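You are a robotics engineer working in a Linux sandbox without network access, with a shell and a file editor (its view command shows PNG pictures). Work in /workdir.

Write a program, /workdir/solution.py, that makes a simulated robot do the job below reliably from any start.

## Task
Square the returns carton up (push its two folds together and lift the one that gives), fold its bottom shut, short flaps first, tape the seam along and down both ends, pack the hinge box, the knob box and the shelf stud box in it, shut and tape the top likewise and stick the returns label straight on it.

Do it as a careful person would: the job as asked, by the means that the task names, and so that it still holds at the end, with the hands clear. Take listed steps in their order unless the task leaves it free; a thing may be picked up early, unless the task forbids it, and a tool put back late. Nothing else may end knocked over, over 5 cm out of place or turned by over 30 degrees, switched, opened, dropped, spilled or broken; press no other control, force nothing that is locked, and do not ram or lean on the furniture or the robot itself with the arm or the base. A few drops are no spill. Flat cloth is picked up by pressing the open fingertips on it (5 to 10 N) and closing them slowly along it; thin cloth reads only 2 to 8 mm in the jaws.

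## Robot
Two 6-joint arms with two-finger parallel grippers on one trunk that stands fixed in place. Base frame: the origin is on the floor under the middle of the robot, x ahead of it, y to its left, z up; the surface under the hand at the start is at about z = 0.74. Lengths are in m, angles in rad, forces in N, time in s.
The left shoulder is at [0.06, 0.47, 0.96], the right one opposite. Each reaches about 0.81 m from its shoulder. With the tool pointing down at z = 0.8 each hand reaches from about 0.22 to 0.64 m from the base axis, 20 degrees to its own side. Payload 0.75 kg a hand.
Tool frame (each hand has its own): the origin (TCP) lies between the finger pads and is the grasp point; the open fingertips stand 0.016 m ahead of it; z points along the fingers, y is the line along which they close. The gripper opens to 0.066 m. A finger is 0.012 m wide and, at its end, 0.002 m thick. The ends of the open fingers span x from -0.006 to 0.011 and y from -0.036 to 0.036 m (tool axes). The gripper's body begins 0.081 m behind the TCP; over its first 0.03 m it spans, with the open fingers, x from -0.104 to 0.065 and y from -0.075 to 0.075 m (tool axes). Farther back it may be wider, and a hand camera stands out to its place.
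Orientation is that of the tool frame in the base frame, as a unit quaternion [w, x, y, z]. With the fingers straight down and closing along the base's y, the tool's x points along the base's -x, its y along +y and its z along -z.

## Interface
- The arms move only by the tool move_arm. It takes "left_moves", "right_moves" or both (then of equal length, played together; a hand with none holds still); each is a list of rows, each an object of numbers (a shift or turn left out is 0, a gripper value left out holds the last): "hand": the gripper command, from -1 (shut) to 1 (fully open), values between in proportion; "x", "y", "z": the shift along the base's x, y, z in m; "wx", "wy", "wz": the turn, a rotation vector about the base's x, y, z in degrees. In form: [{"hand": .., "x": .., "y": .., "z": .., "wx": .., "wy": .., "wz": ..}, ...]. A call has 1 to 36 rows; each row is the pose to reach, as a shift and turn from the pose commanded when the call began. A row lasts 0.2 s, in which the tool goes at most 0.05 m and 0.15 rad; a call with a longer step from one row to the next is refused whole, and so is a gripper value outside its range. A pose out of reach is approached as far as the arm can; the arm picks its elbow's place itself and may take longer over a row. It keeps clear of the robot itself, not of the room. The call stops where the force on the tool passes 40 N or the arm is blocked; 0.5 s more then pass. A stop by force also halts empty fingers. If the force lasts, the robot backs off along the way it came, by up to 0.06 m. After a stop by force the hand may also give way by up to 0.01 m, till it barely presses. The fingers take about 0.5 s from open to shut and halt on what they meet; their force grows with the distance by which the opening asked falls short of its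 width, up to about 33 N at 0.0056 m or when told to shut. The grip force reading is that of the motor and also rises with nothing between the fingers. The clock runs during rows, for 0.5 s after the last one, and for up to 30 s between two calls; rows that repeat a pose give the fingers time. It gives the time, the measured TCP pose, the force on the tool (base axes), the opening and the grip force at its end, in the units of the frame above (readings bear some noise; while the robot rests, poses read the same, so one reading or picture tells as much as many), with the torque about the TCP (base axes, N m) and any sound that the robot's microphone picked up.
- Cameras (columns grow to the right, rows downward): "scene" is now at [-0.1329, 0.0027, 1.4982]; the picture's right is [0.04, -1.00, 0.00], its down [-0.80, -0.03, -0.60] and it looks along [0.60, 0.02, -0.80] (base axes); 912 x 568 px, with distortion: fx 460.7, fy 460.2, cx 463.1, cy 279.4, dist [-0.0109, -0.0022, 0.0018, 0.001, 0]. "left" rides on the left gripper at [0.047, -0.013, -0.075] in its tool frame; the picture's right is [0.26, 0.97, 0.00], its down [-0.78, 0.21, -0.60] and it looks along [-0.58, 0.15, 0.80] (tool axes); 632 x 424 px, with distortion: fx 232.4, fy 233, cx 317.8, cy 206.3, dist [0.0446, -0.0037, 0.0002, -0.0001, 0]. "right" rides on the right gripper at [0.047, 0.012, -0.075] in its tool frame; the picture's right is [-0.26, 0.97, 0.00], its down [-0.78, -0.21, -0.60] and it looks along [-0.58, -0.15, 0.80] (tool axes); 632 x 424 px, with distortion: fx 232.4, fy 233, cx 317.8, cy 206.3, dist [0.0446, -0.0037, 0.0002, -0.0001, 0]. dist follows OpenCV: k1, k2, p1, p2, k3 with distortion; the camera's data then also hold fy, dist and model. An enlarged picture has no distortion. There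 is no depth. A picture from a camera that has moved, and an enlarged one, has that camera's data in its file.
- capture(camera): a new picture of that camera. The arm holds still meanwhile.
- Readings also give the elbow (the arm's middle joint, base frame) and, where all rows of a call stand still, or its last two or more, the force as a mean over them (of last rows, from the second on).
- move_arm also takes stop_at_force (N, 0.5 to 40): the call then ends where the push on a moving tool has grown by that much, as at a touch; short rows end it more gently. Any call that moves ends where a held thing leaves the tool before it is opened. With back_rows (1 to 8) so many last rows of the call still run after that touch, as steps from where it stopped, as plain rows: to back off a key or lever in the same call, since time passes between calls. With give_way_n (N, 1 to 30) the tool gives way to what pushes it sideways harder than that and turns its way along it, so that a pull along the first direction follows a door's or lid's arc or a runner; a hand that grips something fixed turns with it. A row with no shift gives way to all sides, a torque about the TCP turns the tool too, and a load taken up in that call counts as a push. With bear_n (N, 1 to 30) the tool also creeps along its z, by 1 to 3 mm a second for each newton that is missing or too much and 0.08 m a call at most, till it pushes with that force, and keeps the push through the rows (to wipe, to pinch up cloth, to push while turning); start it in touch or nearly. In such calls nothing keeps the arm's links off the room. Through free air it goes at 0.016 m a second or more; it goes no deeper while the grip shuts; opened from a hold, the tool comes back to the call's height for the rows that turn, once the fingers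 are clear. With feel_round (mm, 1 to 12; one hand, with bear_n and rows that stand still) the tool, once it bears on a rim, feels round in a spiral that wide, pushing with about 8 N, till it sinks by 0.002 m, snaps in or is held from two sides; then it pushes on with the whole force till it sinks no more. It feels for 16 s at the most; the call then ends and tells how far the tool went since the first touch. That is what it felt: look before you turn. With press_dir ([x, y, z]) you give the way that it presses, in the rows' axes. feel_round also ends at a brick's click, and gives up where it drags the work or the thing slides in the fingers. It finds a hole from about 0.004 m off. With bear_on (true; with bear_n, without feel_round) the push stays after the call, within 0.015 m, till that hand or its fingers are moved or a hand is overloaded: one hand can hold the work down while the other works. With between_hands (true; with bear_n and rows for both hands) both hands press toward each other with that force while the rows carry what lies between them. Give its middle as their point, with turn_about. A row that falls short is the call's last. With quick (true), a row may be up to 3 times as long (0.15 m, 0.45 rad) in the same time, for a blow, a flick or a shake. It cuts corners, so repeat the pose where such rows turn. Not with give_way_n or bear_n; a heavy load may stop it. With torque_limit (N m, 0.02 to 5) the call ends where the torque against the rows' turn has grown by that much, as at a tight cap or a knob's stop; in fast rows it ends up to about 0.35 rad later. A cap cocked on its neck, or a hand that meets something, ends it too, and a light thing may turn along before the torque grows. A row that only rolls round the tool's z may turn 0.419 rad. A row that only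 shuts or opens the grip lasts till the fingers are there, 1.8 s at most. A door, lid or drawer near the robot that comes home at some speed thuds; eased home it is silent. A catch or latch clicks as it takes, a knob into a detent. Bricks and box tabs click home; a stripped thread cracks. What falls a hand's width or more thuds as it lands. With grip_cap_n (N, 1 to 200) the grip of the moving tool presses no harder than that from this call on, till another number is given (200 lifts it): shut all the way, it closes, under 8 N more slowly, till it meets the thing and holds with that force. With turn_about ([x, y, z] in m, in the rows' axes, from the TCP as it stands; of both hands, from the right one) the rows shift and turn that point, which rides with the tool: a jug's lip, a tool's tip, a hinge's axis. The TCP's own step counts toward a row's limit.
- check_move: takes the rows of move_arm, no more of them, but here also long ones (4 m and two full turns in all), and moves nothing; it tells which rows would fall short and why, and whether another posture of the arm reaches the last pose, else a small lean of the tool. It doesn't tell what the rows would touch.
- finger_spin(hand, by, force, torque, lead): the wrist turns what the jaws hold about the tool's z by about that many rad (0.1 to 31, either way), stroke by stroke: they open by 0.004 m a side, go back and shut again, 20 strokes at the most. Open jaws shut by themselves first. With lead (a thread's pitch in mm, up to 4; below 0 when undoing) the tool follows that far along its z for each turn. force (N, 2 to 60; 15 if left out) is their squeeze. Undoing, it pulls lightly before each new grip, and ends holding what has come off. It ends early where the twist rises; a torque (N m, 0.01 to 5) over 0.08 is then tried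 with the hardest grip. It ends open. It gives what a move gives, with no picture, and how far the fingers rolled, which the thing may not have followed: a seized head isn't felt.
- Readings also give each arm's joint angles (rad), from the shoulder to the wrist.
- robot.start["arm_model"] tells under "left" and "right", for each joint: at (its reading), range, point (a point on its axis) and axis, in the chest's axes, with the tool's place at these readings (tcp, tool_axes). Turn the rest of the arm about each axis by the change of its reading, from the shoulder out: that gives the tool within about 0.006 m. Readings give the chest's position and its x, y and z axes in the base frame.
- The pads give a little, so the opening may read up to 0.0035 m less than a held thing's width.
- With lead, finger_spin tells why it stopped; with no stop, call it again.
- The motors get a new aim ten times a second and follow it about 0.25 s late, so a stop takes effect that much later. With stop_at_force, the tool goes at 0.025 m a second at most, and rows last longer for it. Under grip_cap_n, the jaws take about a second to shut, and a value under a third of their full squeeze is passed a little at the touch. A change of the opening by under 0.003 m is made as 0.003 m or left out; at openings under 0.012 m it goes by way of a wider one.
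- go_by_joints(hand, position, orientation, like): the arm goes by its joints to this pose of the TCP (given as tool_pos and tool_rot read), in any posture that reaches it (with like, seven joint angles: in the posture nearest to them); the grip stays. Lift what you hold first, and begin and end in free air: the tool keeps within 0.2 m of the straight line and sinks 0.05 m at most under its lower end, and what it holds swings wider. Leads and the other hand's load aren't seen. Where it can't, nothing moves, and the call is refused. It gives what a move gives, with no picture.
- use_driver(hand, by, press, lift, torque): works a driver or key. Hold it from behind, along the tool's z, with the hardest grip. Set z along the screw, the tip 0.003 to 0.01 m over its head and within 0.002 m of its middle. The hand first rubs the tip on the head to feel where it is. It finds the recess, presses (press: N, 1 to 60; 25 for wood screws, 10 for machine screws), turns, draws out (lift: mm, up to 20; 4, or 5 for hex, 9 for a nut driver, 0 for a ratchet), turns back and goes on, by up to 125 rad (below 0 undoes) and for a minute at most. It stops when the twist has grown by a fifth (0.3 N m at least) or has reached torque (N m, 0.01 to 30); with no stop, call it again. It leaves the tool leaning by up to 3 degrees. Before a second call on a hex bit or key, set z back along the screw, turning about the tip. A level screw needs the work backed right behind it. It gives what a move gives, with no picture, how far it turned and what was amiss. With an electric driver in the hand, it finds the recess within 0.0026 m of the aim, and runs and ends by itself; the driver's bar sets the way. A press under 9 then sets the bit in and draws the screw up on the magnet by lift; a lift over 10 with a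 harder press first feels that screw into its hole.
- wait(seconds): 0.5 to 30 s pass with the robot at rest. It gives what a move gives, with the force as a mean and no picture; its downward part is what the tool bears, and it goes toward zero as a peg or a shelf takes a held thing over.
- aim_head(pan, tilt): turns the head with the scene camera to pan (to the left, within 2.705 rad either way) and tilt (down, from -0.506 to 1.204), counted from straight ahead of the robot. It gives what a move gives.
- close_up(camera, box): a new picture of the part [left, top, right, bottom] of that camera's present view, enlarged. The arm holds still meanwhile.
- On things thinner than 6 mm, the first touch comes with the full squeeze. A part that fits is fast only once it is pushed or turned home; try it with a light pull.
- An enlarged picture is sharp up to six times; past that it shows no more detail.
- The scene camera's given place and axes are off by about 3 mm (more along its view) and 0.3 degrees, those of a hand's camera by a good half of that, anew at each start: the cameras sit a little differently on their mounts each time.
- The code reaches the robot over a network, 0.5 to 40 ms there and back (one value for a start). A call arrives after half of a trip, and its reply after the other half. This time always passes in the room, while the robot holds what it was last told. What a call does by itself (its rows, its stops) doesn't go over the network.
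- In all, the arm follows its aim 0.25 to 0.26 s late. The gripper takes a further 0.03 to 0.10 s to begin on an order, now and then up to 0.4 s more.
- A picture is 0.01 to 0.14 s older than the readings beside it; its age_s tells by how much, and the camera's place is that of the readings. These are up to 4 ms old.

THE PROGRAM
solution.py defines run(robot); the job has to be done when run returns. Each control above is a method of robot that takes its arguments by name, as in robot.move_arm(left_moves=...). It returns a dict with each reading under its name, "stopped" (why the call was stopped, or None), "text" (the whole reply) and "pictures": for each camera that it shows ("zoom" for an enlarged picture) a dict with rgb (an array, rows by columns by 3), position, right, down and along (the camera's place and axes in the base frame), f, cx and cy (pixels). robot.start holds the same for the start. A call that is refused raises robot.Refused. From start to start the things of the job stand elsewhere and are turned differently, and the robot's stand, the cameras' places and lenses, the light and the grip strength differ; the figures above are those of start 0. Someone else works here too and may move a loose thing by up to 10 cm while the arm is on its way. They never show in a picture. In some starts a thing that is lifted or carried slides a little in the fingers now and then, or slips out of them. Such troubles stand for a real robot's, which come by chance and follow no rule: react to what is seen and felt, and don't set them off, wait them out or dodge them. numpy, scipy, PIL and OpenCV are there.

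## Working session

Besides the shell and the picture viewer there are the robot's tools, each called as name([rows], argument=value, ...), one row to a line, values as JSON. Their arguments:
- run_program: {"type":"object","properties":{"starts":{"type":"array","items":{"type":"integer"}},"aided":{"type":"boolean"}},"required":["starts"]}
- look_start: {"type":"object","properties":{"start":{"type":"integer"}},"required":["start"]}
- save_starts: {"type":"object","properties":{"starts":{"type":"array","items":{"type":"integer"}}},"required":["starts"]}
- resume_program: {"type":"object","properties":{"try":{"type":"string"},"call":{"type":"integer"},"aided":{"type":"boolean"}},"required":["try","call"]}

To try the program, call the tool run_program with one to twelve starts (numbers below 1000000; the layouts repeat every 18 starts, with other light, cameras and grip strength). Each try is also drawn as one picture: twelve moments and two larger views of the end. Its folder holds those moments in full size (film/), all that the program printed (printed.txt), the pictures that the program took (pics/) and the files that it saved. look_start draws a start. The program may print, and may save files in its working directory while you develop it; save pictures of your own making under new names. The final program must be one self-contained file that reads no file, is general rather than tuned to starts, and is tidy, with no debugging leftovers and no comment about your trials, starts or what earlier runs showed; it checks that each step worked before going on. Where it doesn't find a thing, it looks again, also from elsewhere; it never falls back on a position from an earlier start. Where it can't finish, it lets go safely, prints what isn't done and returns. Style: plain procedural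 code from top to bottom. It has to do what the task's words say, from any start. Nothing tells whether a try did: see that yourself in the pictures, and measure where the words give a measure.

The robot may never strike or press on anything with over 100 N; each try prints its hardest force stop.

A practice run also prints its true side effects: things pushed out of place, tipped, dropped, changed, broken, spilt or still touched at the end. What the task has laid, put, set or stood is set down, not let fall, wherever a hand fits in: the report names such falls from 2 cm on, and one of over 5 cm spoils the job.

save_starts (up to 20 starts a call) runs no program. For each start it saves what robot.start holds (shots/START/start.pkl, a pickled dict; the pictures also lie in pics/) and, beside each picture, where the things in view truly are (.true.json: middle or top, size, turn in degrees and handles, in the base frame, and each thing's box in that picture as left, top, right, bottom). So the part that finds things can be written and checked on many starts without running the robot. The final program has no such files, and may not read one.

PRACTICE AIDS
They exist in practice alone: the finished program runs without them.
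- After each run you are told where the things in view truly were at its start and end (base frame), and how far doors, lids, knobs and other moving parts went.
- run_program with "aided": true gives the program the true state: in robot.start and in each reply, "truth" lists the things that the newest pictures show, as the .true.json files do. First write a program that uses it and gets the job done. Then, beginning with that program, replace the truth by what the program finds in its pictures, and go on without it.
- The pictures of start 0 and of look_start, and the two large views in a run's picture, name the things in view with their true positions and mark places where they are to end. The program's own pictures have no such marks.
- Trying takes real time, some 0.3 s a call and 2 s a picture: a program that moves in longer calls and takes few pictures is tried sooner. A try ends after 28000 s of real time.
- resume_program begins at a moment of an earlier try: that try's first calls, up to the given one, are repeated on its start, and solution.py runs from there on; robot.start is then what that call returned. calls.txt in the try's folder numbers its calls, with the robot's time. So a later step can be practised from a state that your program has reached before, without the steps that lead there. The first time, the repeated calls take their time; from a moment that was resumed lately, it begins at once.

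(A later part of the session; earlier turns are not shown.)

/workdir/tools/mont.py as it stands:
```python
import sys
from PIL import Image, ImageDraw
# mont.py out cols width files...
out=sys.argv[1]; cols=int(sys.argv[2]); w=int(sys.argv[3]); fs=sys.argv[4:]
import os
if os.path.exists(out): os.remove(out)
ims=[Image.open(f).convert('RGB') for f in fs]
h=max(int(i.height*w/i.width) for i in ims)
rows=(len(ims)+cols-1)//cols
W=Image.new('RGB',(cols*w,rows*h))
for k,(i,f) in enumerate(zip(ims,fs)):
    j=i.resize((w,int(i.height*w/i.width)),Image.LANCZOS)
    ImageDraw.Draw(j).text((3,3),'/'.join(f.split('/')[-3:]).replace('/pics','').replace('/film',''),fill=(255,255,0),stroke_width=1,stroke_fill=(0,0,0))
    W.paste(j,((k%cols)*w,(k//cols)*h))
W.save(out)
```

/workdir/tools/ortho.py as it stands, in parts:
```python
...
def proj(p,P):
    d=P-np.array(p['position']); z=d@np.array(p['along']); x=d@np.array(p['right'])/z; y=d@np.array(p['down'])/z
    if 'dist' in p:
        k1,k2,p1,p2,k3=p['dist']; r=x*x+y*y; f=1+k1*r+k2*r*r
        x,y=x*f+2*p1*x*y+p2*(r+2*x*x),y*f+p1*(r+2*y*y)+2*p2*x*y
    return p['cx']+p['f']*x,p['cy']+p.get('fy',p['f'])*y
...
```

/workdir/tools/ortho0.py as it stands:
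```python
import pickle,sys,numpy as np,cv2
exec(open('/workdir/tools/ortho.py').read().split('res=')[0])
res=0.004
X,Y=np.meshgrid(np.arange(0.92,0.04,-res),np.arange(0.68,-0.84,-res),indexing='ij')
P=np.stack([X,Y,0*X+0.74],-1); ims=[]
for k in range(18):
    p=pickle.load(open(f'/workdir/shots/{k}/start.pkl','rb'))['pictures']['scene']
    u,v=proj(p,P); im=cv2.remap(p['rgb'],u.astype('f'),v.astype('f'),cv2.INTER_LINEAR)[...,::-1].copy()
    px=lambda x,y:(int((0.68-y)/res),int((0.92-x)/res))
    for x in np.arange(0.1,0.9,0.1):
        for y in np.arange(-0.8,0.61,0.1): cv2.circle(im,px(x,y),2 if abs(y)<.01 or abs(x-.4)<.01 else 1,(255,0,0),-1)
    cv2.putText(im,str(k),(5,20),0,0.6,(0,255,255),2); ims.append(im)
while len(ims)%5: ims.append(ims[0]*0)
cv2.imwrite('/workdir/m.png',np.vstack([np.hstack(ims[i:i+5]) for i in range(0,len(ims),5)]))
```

View /workdir/start0/pics/000_scene.png

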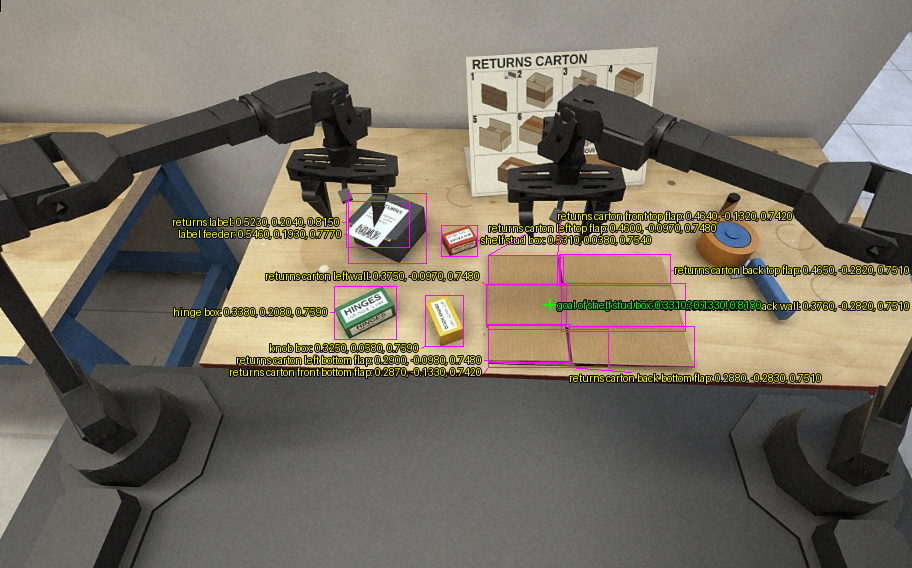

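```bash
cd /workdir && python3 tools/ortho0.py && python3 - <<'E'
import json,numpy as np
for k in range(18):
    T=json.load(open(f'shots/{k}/pics/000_scene.true.json'))
    T=T['things'] if isinstance(T,dict) else T
    d={t['name']:t for t in T}
    s='%2d '%k
    for n,a in (('returns carton','C'),('blue tape gun','G'),('label feeder','F'),('hinge box','h'),('knob box','k'),('shelf stud box','s')):
        t=d.get(n)
        s+=' %s(%.2f,%5.2f,%4.0f)'%(a,t['centre'][0],t['centre'][1],t['yaw']) if t else ' %s(   --          )'%a
    for n in d:
        if 'leaflet' in n or 'card' in n or 'instruc' in n: s+=' L(%.2f,%5.2f,%4.0f)'%(d[n]['centre'][0],d[n]['centre'][1],d[n]['yaw'])
    print(s)
T=json.load(open('shots/0/pics/000_scene.true.json')); T=T['things'] if isinstance(T,dict) else T
for t in T: print(t)
E
```

```text
 0  C(0.38,-0.13, -90) G(   --          ) F(0.55, 0.19,-117) h(0.34, 0.21, -56) k(0.33, 0.06,  24) s(0.53, 0.04, 117)
 1  C(0.43,-0.08, -79) G(   --          ) F(0.42, 0.25, -64) h(0.26, 0.25, 177) k(0.28, 0.08, 100) s(0.43, 0.10, -31) L(0.72,-0.11, -78)
 2  C(0.48,-0.08, -95) G(   --          ) F(0.63, 0.27, -66) h(0.42, 0.28, 153) k(0.41, 0.12, -10) s(0.55, 0.09,  23)
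 3  C(0.39,-0.04,-114) G(   --          ) F(0.48, 0.27, -75) h(0.44, 0.13,  -9) k(0.26, 0.19, -75) s(0.32, 0.31, -73) L(0.70,-0.03, -94)
 4  C(   --          ) G(   --          ) F(   --          ) h(0.50, 0.21, -86) k(0.39, 0.10,  10) s(0.62, 0.06,-178)
 5  C(   --          ) G(   --          ) F(   --          ) h(0.45, 0.24, 179) k(0.35, 0.07,  33) s(0.53, 0.04, 158)
 6  C(0.42,-0.06, -84) G(0.44,-0.40,  14) F(0.58, 0.31, -95) h(0.45, 0.28, -33) k(0.37, 0.11, 163) s(0.53, 0.16,  54)
 7  C(0.46,-0.18, -58) G(   --          ) F(0.68, 0.13, -66) h(0.47, 0.16,  29) k(0.49, 0.00, 178) s(0.64,-0.07,  24)
 8  C(0.42,-0.14,-117) G(   --          ) F(0.60, 0.12, -91) h(0.33, 0.16,  -1) k(0.47, 0.05,-174) s(0.60,-0.04, -97) L(0.75,-0.25, -89)
 9  C(0.31,-0.25, -90) G(   --          ) F(0.39, 0.13, -54) h(0.24, 0.16,-104) k(0.24,-0.03, 106) s(0.40,-0.08, -24) L(0.61,-0.27, -92)
10  C(0.40,-0.16,-112) G(   --          ) F(0.50, 0.12, -90) h(0.38, 0.11, -76) k(0.25, 0.04,  84) s(0.53,-0.01,  94) L(0.72,-0.25, -90)
11  C(0.40,-0.15, -97) G(   --          ) F(0.61, 0.12, -79) h(0.32, 0.29,  82) k(0.36, 0.06,-103) s(0.48, 0.04, -87)
12  C(   --          ) G(0.49,-0.67,   3) F(0.60, 0.05, -80) h(0.50,-0.08,-149) k(0.49, 0.04,  85) s(0.36,-0.12,-162)
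13  C(0.36,-0.17, -90) G(   --          ) F(0.50, 0.12, -90) h(0.34, 0.19,  38) k(0.25, 0.04,  26) s(0.51, 0.01,  27)
14  C(0.43,-0.16,-123) G(   --          ) F(0.50, 0.17, -90) h(0.26, 0.10,-142) k(0.32, 0.28, 125) s(0.53, 0.02,  62) L(0.72,-0.20, -90)
15  C(0.49,-0.05, -94) G(   --          ) F(0.57, 0.34, -80) h(0.43, 0.26,  18) k(0.37, 0.37, -42) s(0.45, 0.12,  58)
16  C(0.36,-0.12, -83) G(   --          ) F(0.56, 0.12, -98) h(0.25, 0.19, -93) k(0.38, 0.05, 143) s(0.44, 0.15, 124)
17  C(0.43,-0.19, -60) G(0.53,-0.52,  22) F(0.66, 0.17, -88) h(0.35, 0.12, -89) k(0.38, 0.00,-128) s(0.49, 0.04, -81)
{'name': 'returns carton', 'centre': [0.375, -0.132, 0.742], 'size': [0.22, 0.101, 0.004], 'yaw': -90.0, 'tilt': 0, 'foot_top_z': [0.74, 0.743]}
{'name': 'hinge box', 'centre': [0.338, 0.208, 0.759], 'size': [0.1, 0.052, 0.038], 'yaw': -56.0, 'tilt': 0, 'foot_top_z': [0.74, 0.778], 'box': [334, 286, 396, 339]}
{'name': 'returns carton inside', 'top': [0.331, -0.133, 0.818], 'size': [0.208, 0.138], 'yaw': -90.0}
{'name': 'knob box', 'centre': [0.325, 0.058, 0.759], 'size': [0.08, 0.045, 0.038], 'yaw': 24.0, 'tilt': 0, 'foot_top_z': [0.74, 0.778], 'box': [425, 295, 463, 346]}
{'name': 'shelf stud box', 'centre': [0.531, 0.038, 0.754], 'size': [0.065, 0.042, 0.028], 'yaw': 117.0, 'tilt': 0, 'foot_top_z': [0.74, 0.768], 'box': [441, 225, 477, 256]}
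{'name': 'returns label', 'centre': [0.523, 0.204, 0.815], 'size': [0.076, 0.114, 0.0], 'yaw': -117.0, 'tilt': 0, 'foot_top_z': [0.814, 0.816], 'box': [346, 201, 409, 247]}
{'name': 'returns carton left wall', 'centre': [0.375, -0.097, 0.748], 'moves': 'turns', 'axis': [-1.0, -0.01, 0.0], 'pivot': [0.376, -0.172, 0.749], 'now': 2.0, 'shut_open': [90.0, 0.0], 'box': [486, 284, 566, 325]}
{'name': 'returns carton left bottom flap', 'centre': [0.29, -0.098, 0.748], 'handles': [[0.261, -0.122, 0.749]], 'moves': 'turns', 'axis': [0.01, -1.0, 0.03], 'pivot': [0.328, -0.097, 0.748], 'now': 0.0, 'shut_open': [90.0, 0.0], 'box': [488, 324, 569, 362]}
{'name': 'returns carton front bottom flap', 'centre': [0.287, -0.133, 0.742], 'handles': [[0.257, -0.097, 0.742]], 'moves': 'turns', 'axis': [-0.01, 1.0, 0.0], 'pivot': [0.325, -0.133, 0.742], 'now': 0.0, 'shut_open': [90.0, 0.0], 'box': [488, 329, 608, 367]}
{'name': 'label feeder', 'centre': [0.546, 0.193, 0.777], 'size': [0.12, 0.118, 0.075], 'yaw': -117.0, 'tilt': 0, 'foot_top_z': [0.74, 0.815], 'box': [348, 193, 426, 263]}
{'name': 'returns carton left top flap', 'centre': [0.46, -0.097, 0.748], 'handles': [[0.49, -0.096, 0.748]], 'moves': 'turns', 'axis': [-0.01, 1.0, -0.03], 'pivot': [0.422, -0.097, 0.748], 'now': 0.0, 'shut_open': [90.0, 0.0], 'box': [488, 255, 560, 284]}
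{'name': 'returns carton front top flap', 'centre': [0.464, -0.132, 0.742], 'handles': [[0.494, -0.131, 0.742]], 'moves': 'turns', 'axis': [0.01, -1.0, 0.0], 'pivot': [0.426, -0.132, 0.742], 'now': 0.0, 'shut_open': [90.0, 0.0], 'box': [557, 257, 563, 284]}
{'name': 'returns carton back wall', 'centre': [0.376, -0.282, 0.751], 'moves': 'turns', 'axis': [-1.0, -0.01, 0.0], 'pivot': [0.377, -0.392, 0.749], 'now': 178.0, 'shut_open': [90.0, 0.0], 'box': [561, 283, 685, 331]}
{'name': 'returns carton back bottom flap', 'centre': [0.288, -0.283, 0.751], 'handles': [[0.258, -0.319, 0.751]], 'moves': 'turns', 'axis': [0.01, -1.0, 0.0], 'pivot': [0.326, -0.283, 0.751], 'now': 0.0, 'shut_open': [90.0, 0.0], 'box': [569, 326, 694, 367]}
{'name': 'returns carton back top flap', 'centre': [0.465, -0.282, 0.751], 'handles': [[0.495, -0.281, 0.751]], 'moves': 'turns', 'axis': [-0.01, 1.0, 0.0], 'pivot': [0.427, -0.282, 0.751], 'now': 0.0, 'shut_open': [90.0, 0.0], 'box': [559, 254, 670, 285]}
```

View /workdir/m.png

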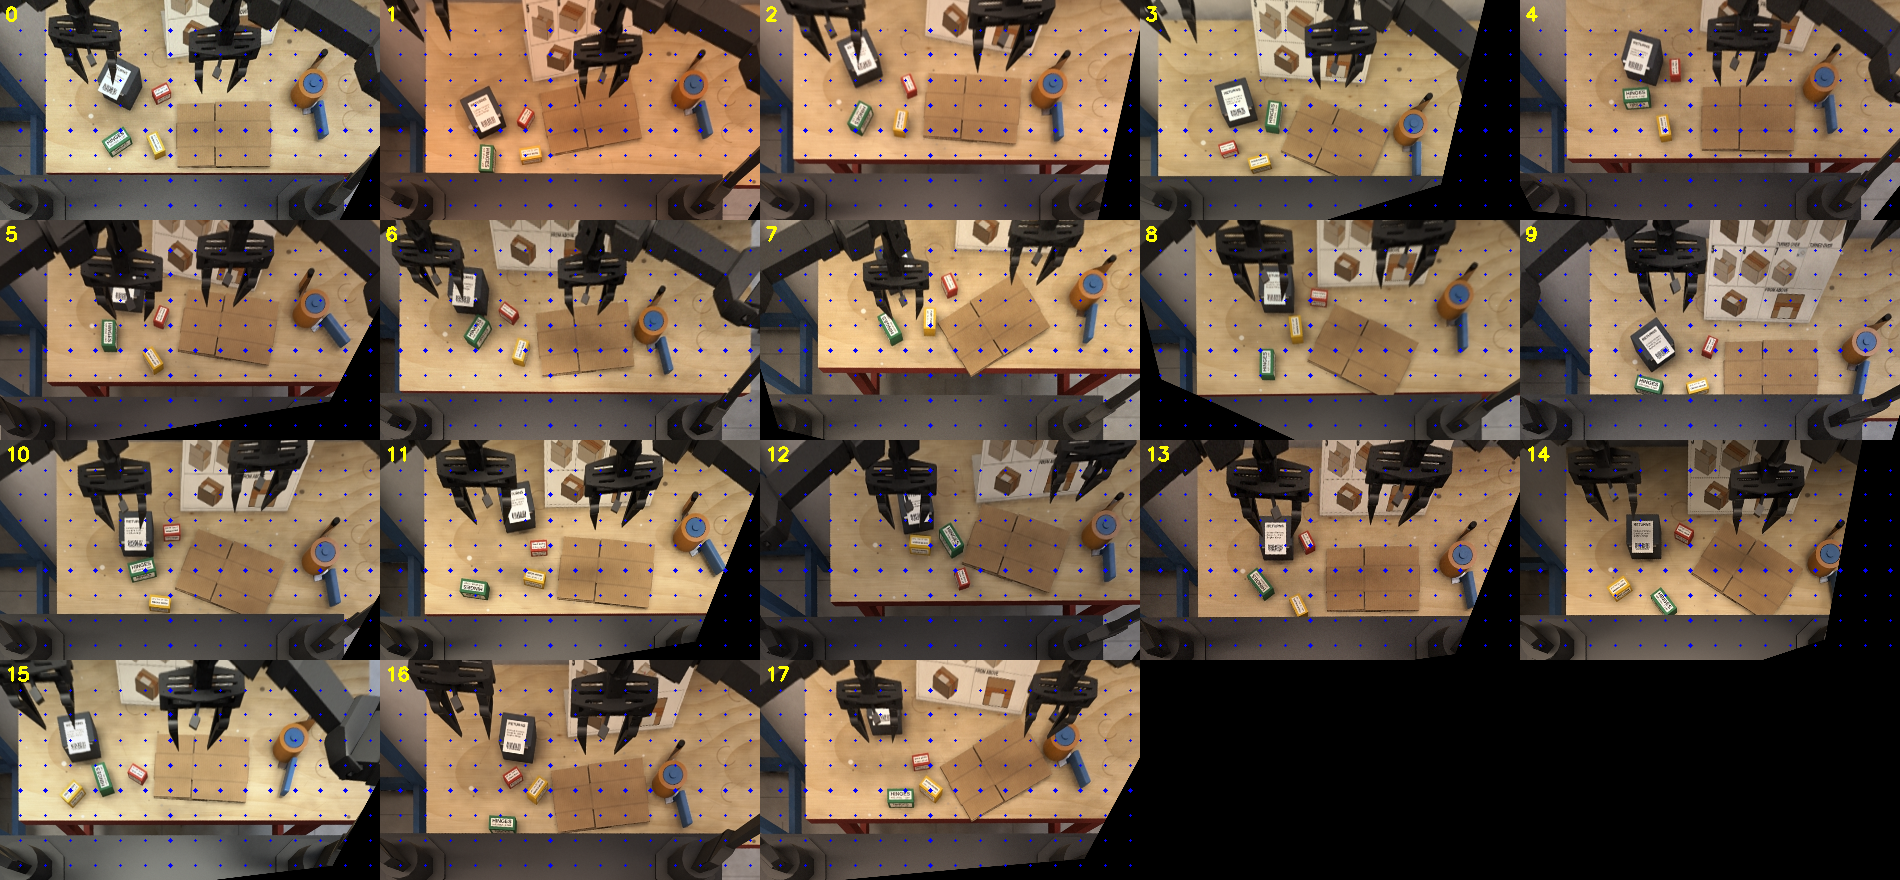

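```bash
cd /workdir && df -h . | tail -1; du -sh runs; ls runs | tr '\n' ' '; echo; ls runs/064_start0 runs/064_start0/pics | head -40; cat runs/064_start0/pics/$(ls runs/064_start0/pics | grep zoom.json | head -1); for r in 013 022 024 028 029 048 050 051 053 056 057 064; do ls runs/${r}_start0/pics/*zoom*.png | tail -1; done > /tmp/l.txt; python3 tools/mont.py m.png 4 470 $(cat /tmp/l.txt)
```

```text
/dev/vda        252G  2.2G   79G   3% /
697M	runs
002_start0 003_start0 004_start0 005_start0 006_start0 007_start0 008_start0 009_start0 010_start0 011_start0 011_start1 011_start2 011_start3 011_start4 011_start5 011_start6 011_start7 011_start8 012_start0 013_start0 014_start0 015_start0 016_start0 017_start0 018_start0 019_start0 020_start0 021_start9 022_start0 023_start0 024_start0 025_start0 026_start0 027_start0 028_start0 029_start0 030_start0 031_start0 032_start0 033_start0 034_start0 035_start0 036_start0 037_start0 038_start0 039_start0 040_start0 041_start0 042_start0 043_start0 044_start0 045_start0 046_start0 047_start0 048_start0 049_start0 050_start0 051_start0 052_start0 053_start0 054_start0 055_start0 056_start0 057_start0 058_start0 059_start0 060_start0 061_start0 062_start0 063_start0 064_start0 065_start1 065_start12 065_start2 065_start3 065_start7 065_start9 066_start0 067_start0 068_start0 
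runs/064_start0:
calls.txt
film
film.png
pics
printed.txt
solution.py
states.pkl

runs/064_start0/pics:
513_zoom.json
513_zoom.png
514_scene.json
514_scene.png
516_scene.json
516_scene.png
525_scene.json
525_scene.png
526_zoom.json
526_zoom.png
530_scene.json
530_scene.png
531_zoom.json
531_zoom.png
535_scene.json
535_scene.png
536_zoom.json
536_zoom.png
554_scene.json
554_scene.png
555_zoom.json
555_zoom.png
{"position": [-0.1318, 0.0073, 1.5], "right": [0.0971, -0.9953, 0.0], "down": [-0.7795, -0.076, -0.6218], "along": [0.6189, 0.0604, -0.7832], "f": 2445.3, "cx": 922.9, "cy": 605.7, "age_s": 0.016}
```

View /workdir/m.png

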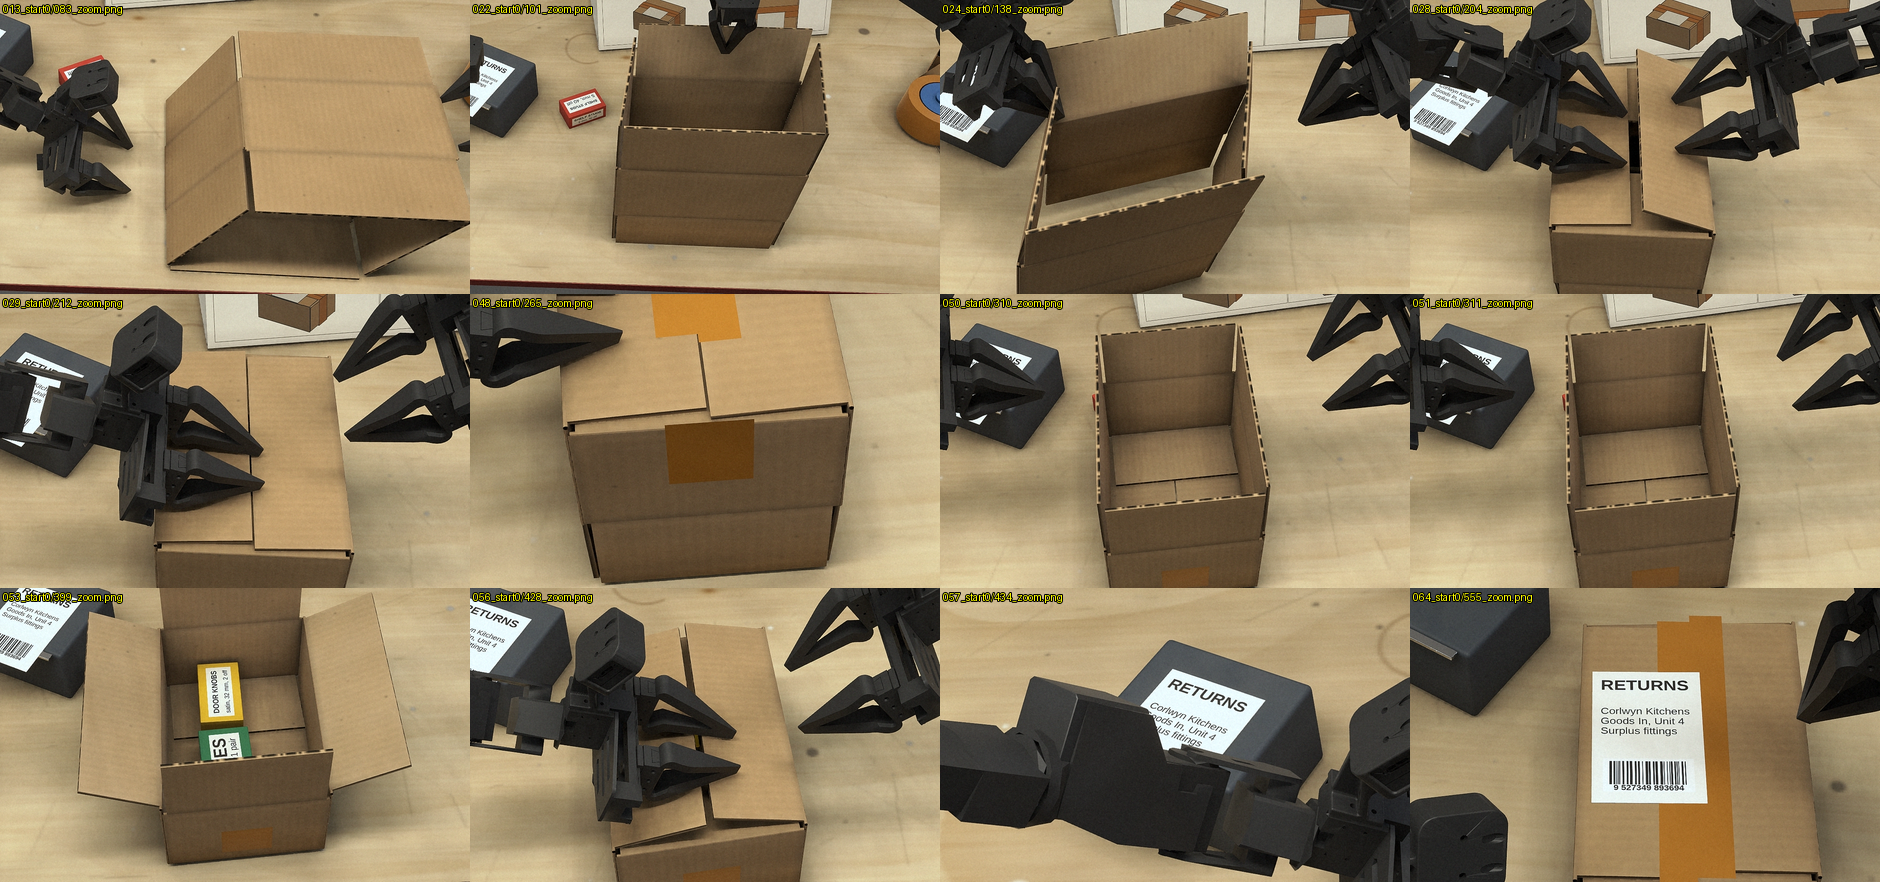

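```bash
cd /workdir && cat tools/ortho.py | head -20; python3 - <<'E'
import pickle,json,numpy as np,cv2
np.set_printoptions(precision=2,suppress=True,linewidth=170)
exec(open('/workdir/tools/ortho.py').read().split('res=')[0])
ims=[]
for k in range(18):
    p=pickle.load(open(f'shots/{k}/start.pkl','rb'))['pictures']['scene']
    if k==0: print({a:b for a,b in p.items() if a!='rgb'})
    L=np.log(cv2.GaussianBlur(p['rgb'].astype('f'),(0,0),1.2)+4)
    X,Y=np.meshgrid(np.arange(0.6,0.34,-0.004),np.arange(0.38,-0.6,-0.004),indexing='ij'); P=np.stack([X,Y,0*X+0.74],-1)
    u,v=proj(p,P); o=cv2.remap(L,u.astype('f'),v.astype('f'),cv2.INTER_LINEAR).reshape(-1,3)
    o=o[o.mean(1)>np.median(o.mean(1))]; w=np.median(o,0)
    D=L-w; a=D[...,0]-D[...,1]; b=D[...,1]-D[...,2]
    T=json.load(open(f'shots/{k}/pics/000_scene.true.json')); T=T['things'] if isinstance(T,dict) else T
    d={t['name']:t for t in T}; s=''
    if 'returns carton back wall' in d:
        u,v=proj(p,np.array(d['returns carton back wall']['centre'])); q=D[int(v)-6:int(v)+6,int(u)-15:int(u)+15].reshape(-1,3).mean(0); s=np.array([q[0]-q[1],q[1]-q[2],q[1]])
    print(k,np.exp(w).round(),'card',s)
    if k in (0,1,7,12,14,15): ims.append(np.vstack([p['rgb'][150:420,150:850],np.dstack([np.clip(128+a*900,0,255)]*3)[150:420,150:850]]).astype('u1')[...,::-1])
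cv2.imwrite('m.png',np.vstack([np.hstack(ims[:3]),np.hstack(ims[3:])]))
E
```

```text
import pickle,glob,sys,numpy as np,cv2
def proj(p,P):
    d=P-np.array(p['position']); z=d@np.array(p['along']); x=d@np.array(p['right'])/z; y=d@np.array(p['down'])/z
    if 'dist' in p:
        k1,k2,p1,p2,k3=p['dist']; r=x*x+y*y; f=1+k1*r+k2*r*r
        x,y=x*f+2*p1*x*y+p2*(r+2*x*x),y*f+p1*(r+2*y*y)+2*p2*x*y
    return p['cx']+p['f']*x,p['cy']+p.get('fy',p['f'])*y
res=0.0025
X,Y=np.meshgrid(np.arange(0.92,0.0,-res),np.arange(0.62,-0.88,-res),indexing='ij')
P=np.stack([X,Y,0*X+0.74],-1)
ims=[]
for d in sys.argv[1:]:
    o=pickle.load(open(d+'/survey.pkl','rb')); p=o[0][0]
    u,v=proj(p,P); im=cv2.remap(p['rgb'],u.astype('f'),v.astype('f'),cv2.INTER_LINEAR)[...,::-1].copy()
    px=lambda x,y:(int((0.62-y)/res),int((0.92-x)/res))
    for y in (0.47,-0.47): cv2.circle(im,px(0.06,y),int(0.6/res),(0,0,255),1)
    for x in np.arange(0.1,0.9,0.1):
        for y in np.arange(-0.8,0.61,0.1): cv2.circle(im,px(x,y),2 if abs(y)<.01 or abs(x-.4)<.01 else 1,(255,0,0),-1)
    cv2.putText(im,d[-8:],(5,20),0,0.6,(0,255,255),2); ims.append(im)
    print(d[-7:],{t['name']:(t['centre'][:2],t['yaw']) for q,tt in o for t in tt if t['name'] in('leaflet','blue tape gun')})
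{'position': array([-0.13,  0.  ,  1.5 ]), 'right': array([ 0.04, -1.  ,  0.  ]), 'down': array([-0.8 , -0.03, -0.6 ]), 'along': array([ 0.6 ,  0.02, -0.8 ]), 'f': 460.7, 'cx': 463.1, 'cy': 279.4, 'fy': 460.2, 'dist': array([-0.01, -0.  ,  0.  ,  0.  ,  0.  ]), 'model': 'radial', 'age_s': 0.031}
0 [211. 190. 149.] card [ 0.08  0.11 -0.29]
1 [202. 144.  95.] card [ 0.1   0.09 -0.27]
2 [212. 167. 120.] card [ 0.09  0.09 -0.23]
3 [191. 164. 117.] card [ 0.08  0.08 -0.21]
4 [182. 149. 110.] card [ 0.1   0.08 -0.38]
5 [186. 152. 112.] card [ 0.09  0.08 -0.25]
6 [189. 157. 116.] card [ 0.1   0.09 -0.36]
7 [231. 192. 138.] card [ 0.09  0.11 -0.29]
8 [177. 150. 109.] card [ 0.09  0.1  -0.2 ]
9 [191. 165. 130.] card [ 0.1   0.1  -0.25]
10 [176. 150. 111.] card [ 0.09  0.08 -0.22]
11 [217. 182. 132.] card [ 0.07  0.1  -0.25]
12 [155. 130.  98.] card [ 0.1   0.06 -0.36]
13 [181. 144. 103.] card [ 0.1   0.07 -0.32]
14 [163. 133.  93.] card [ 0.08  0.07 -0.14]
15 [225. 204. 159.] card [ 0.09  0.1  -0.21]
16 [185. 148. 105.] card [ 0.1   0.06 -0.31]
17 [207. 167. 120.] card [ 0.1   0.09 -0.41]
```

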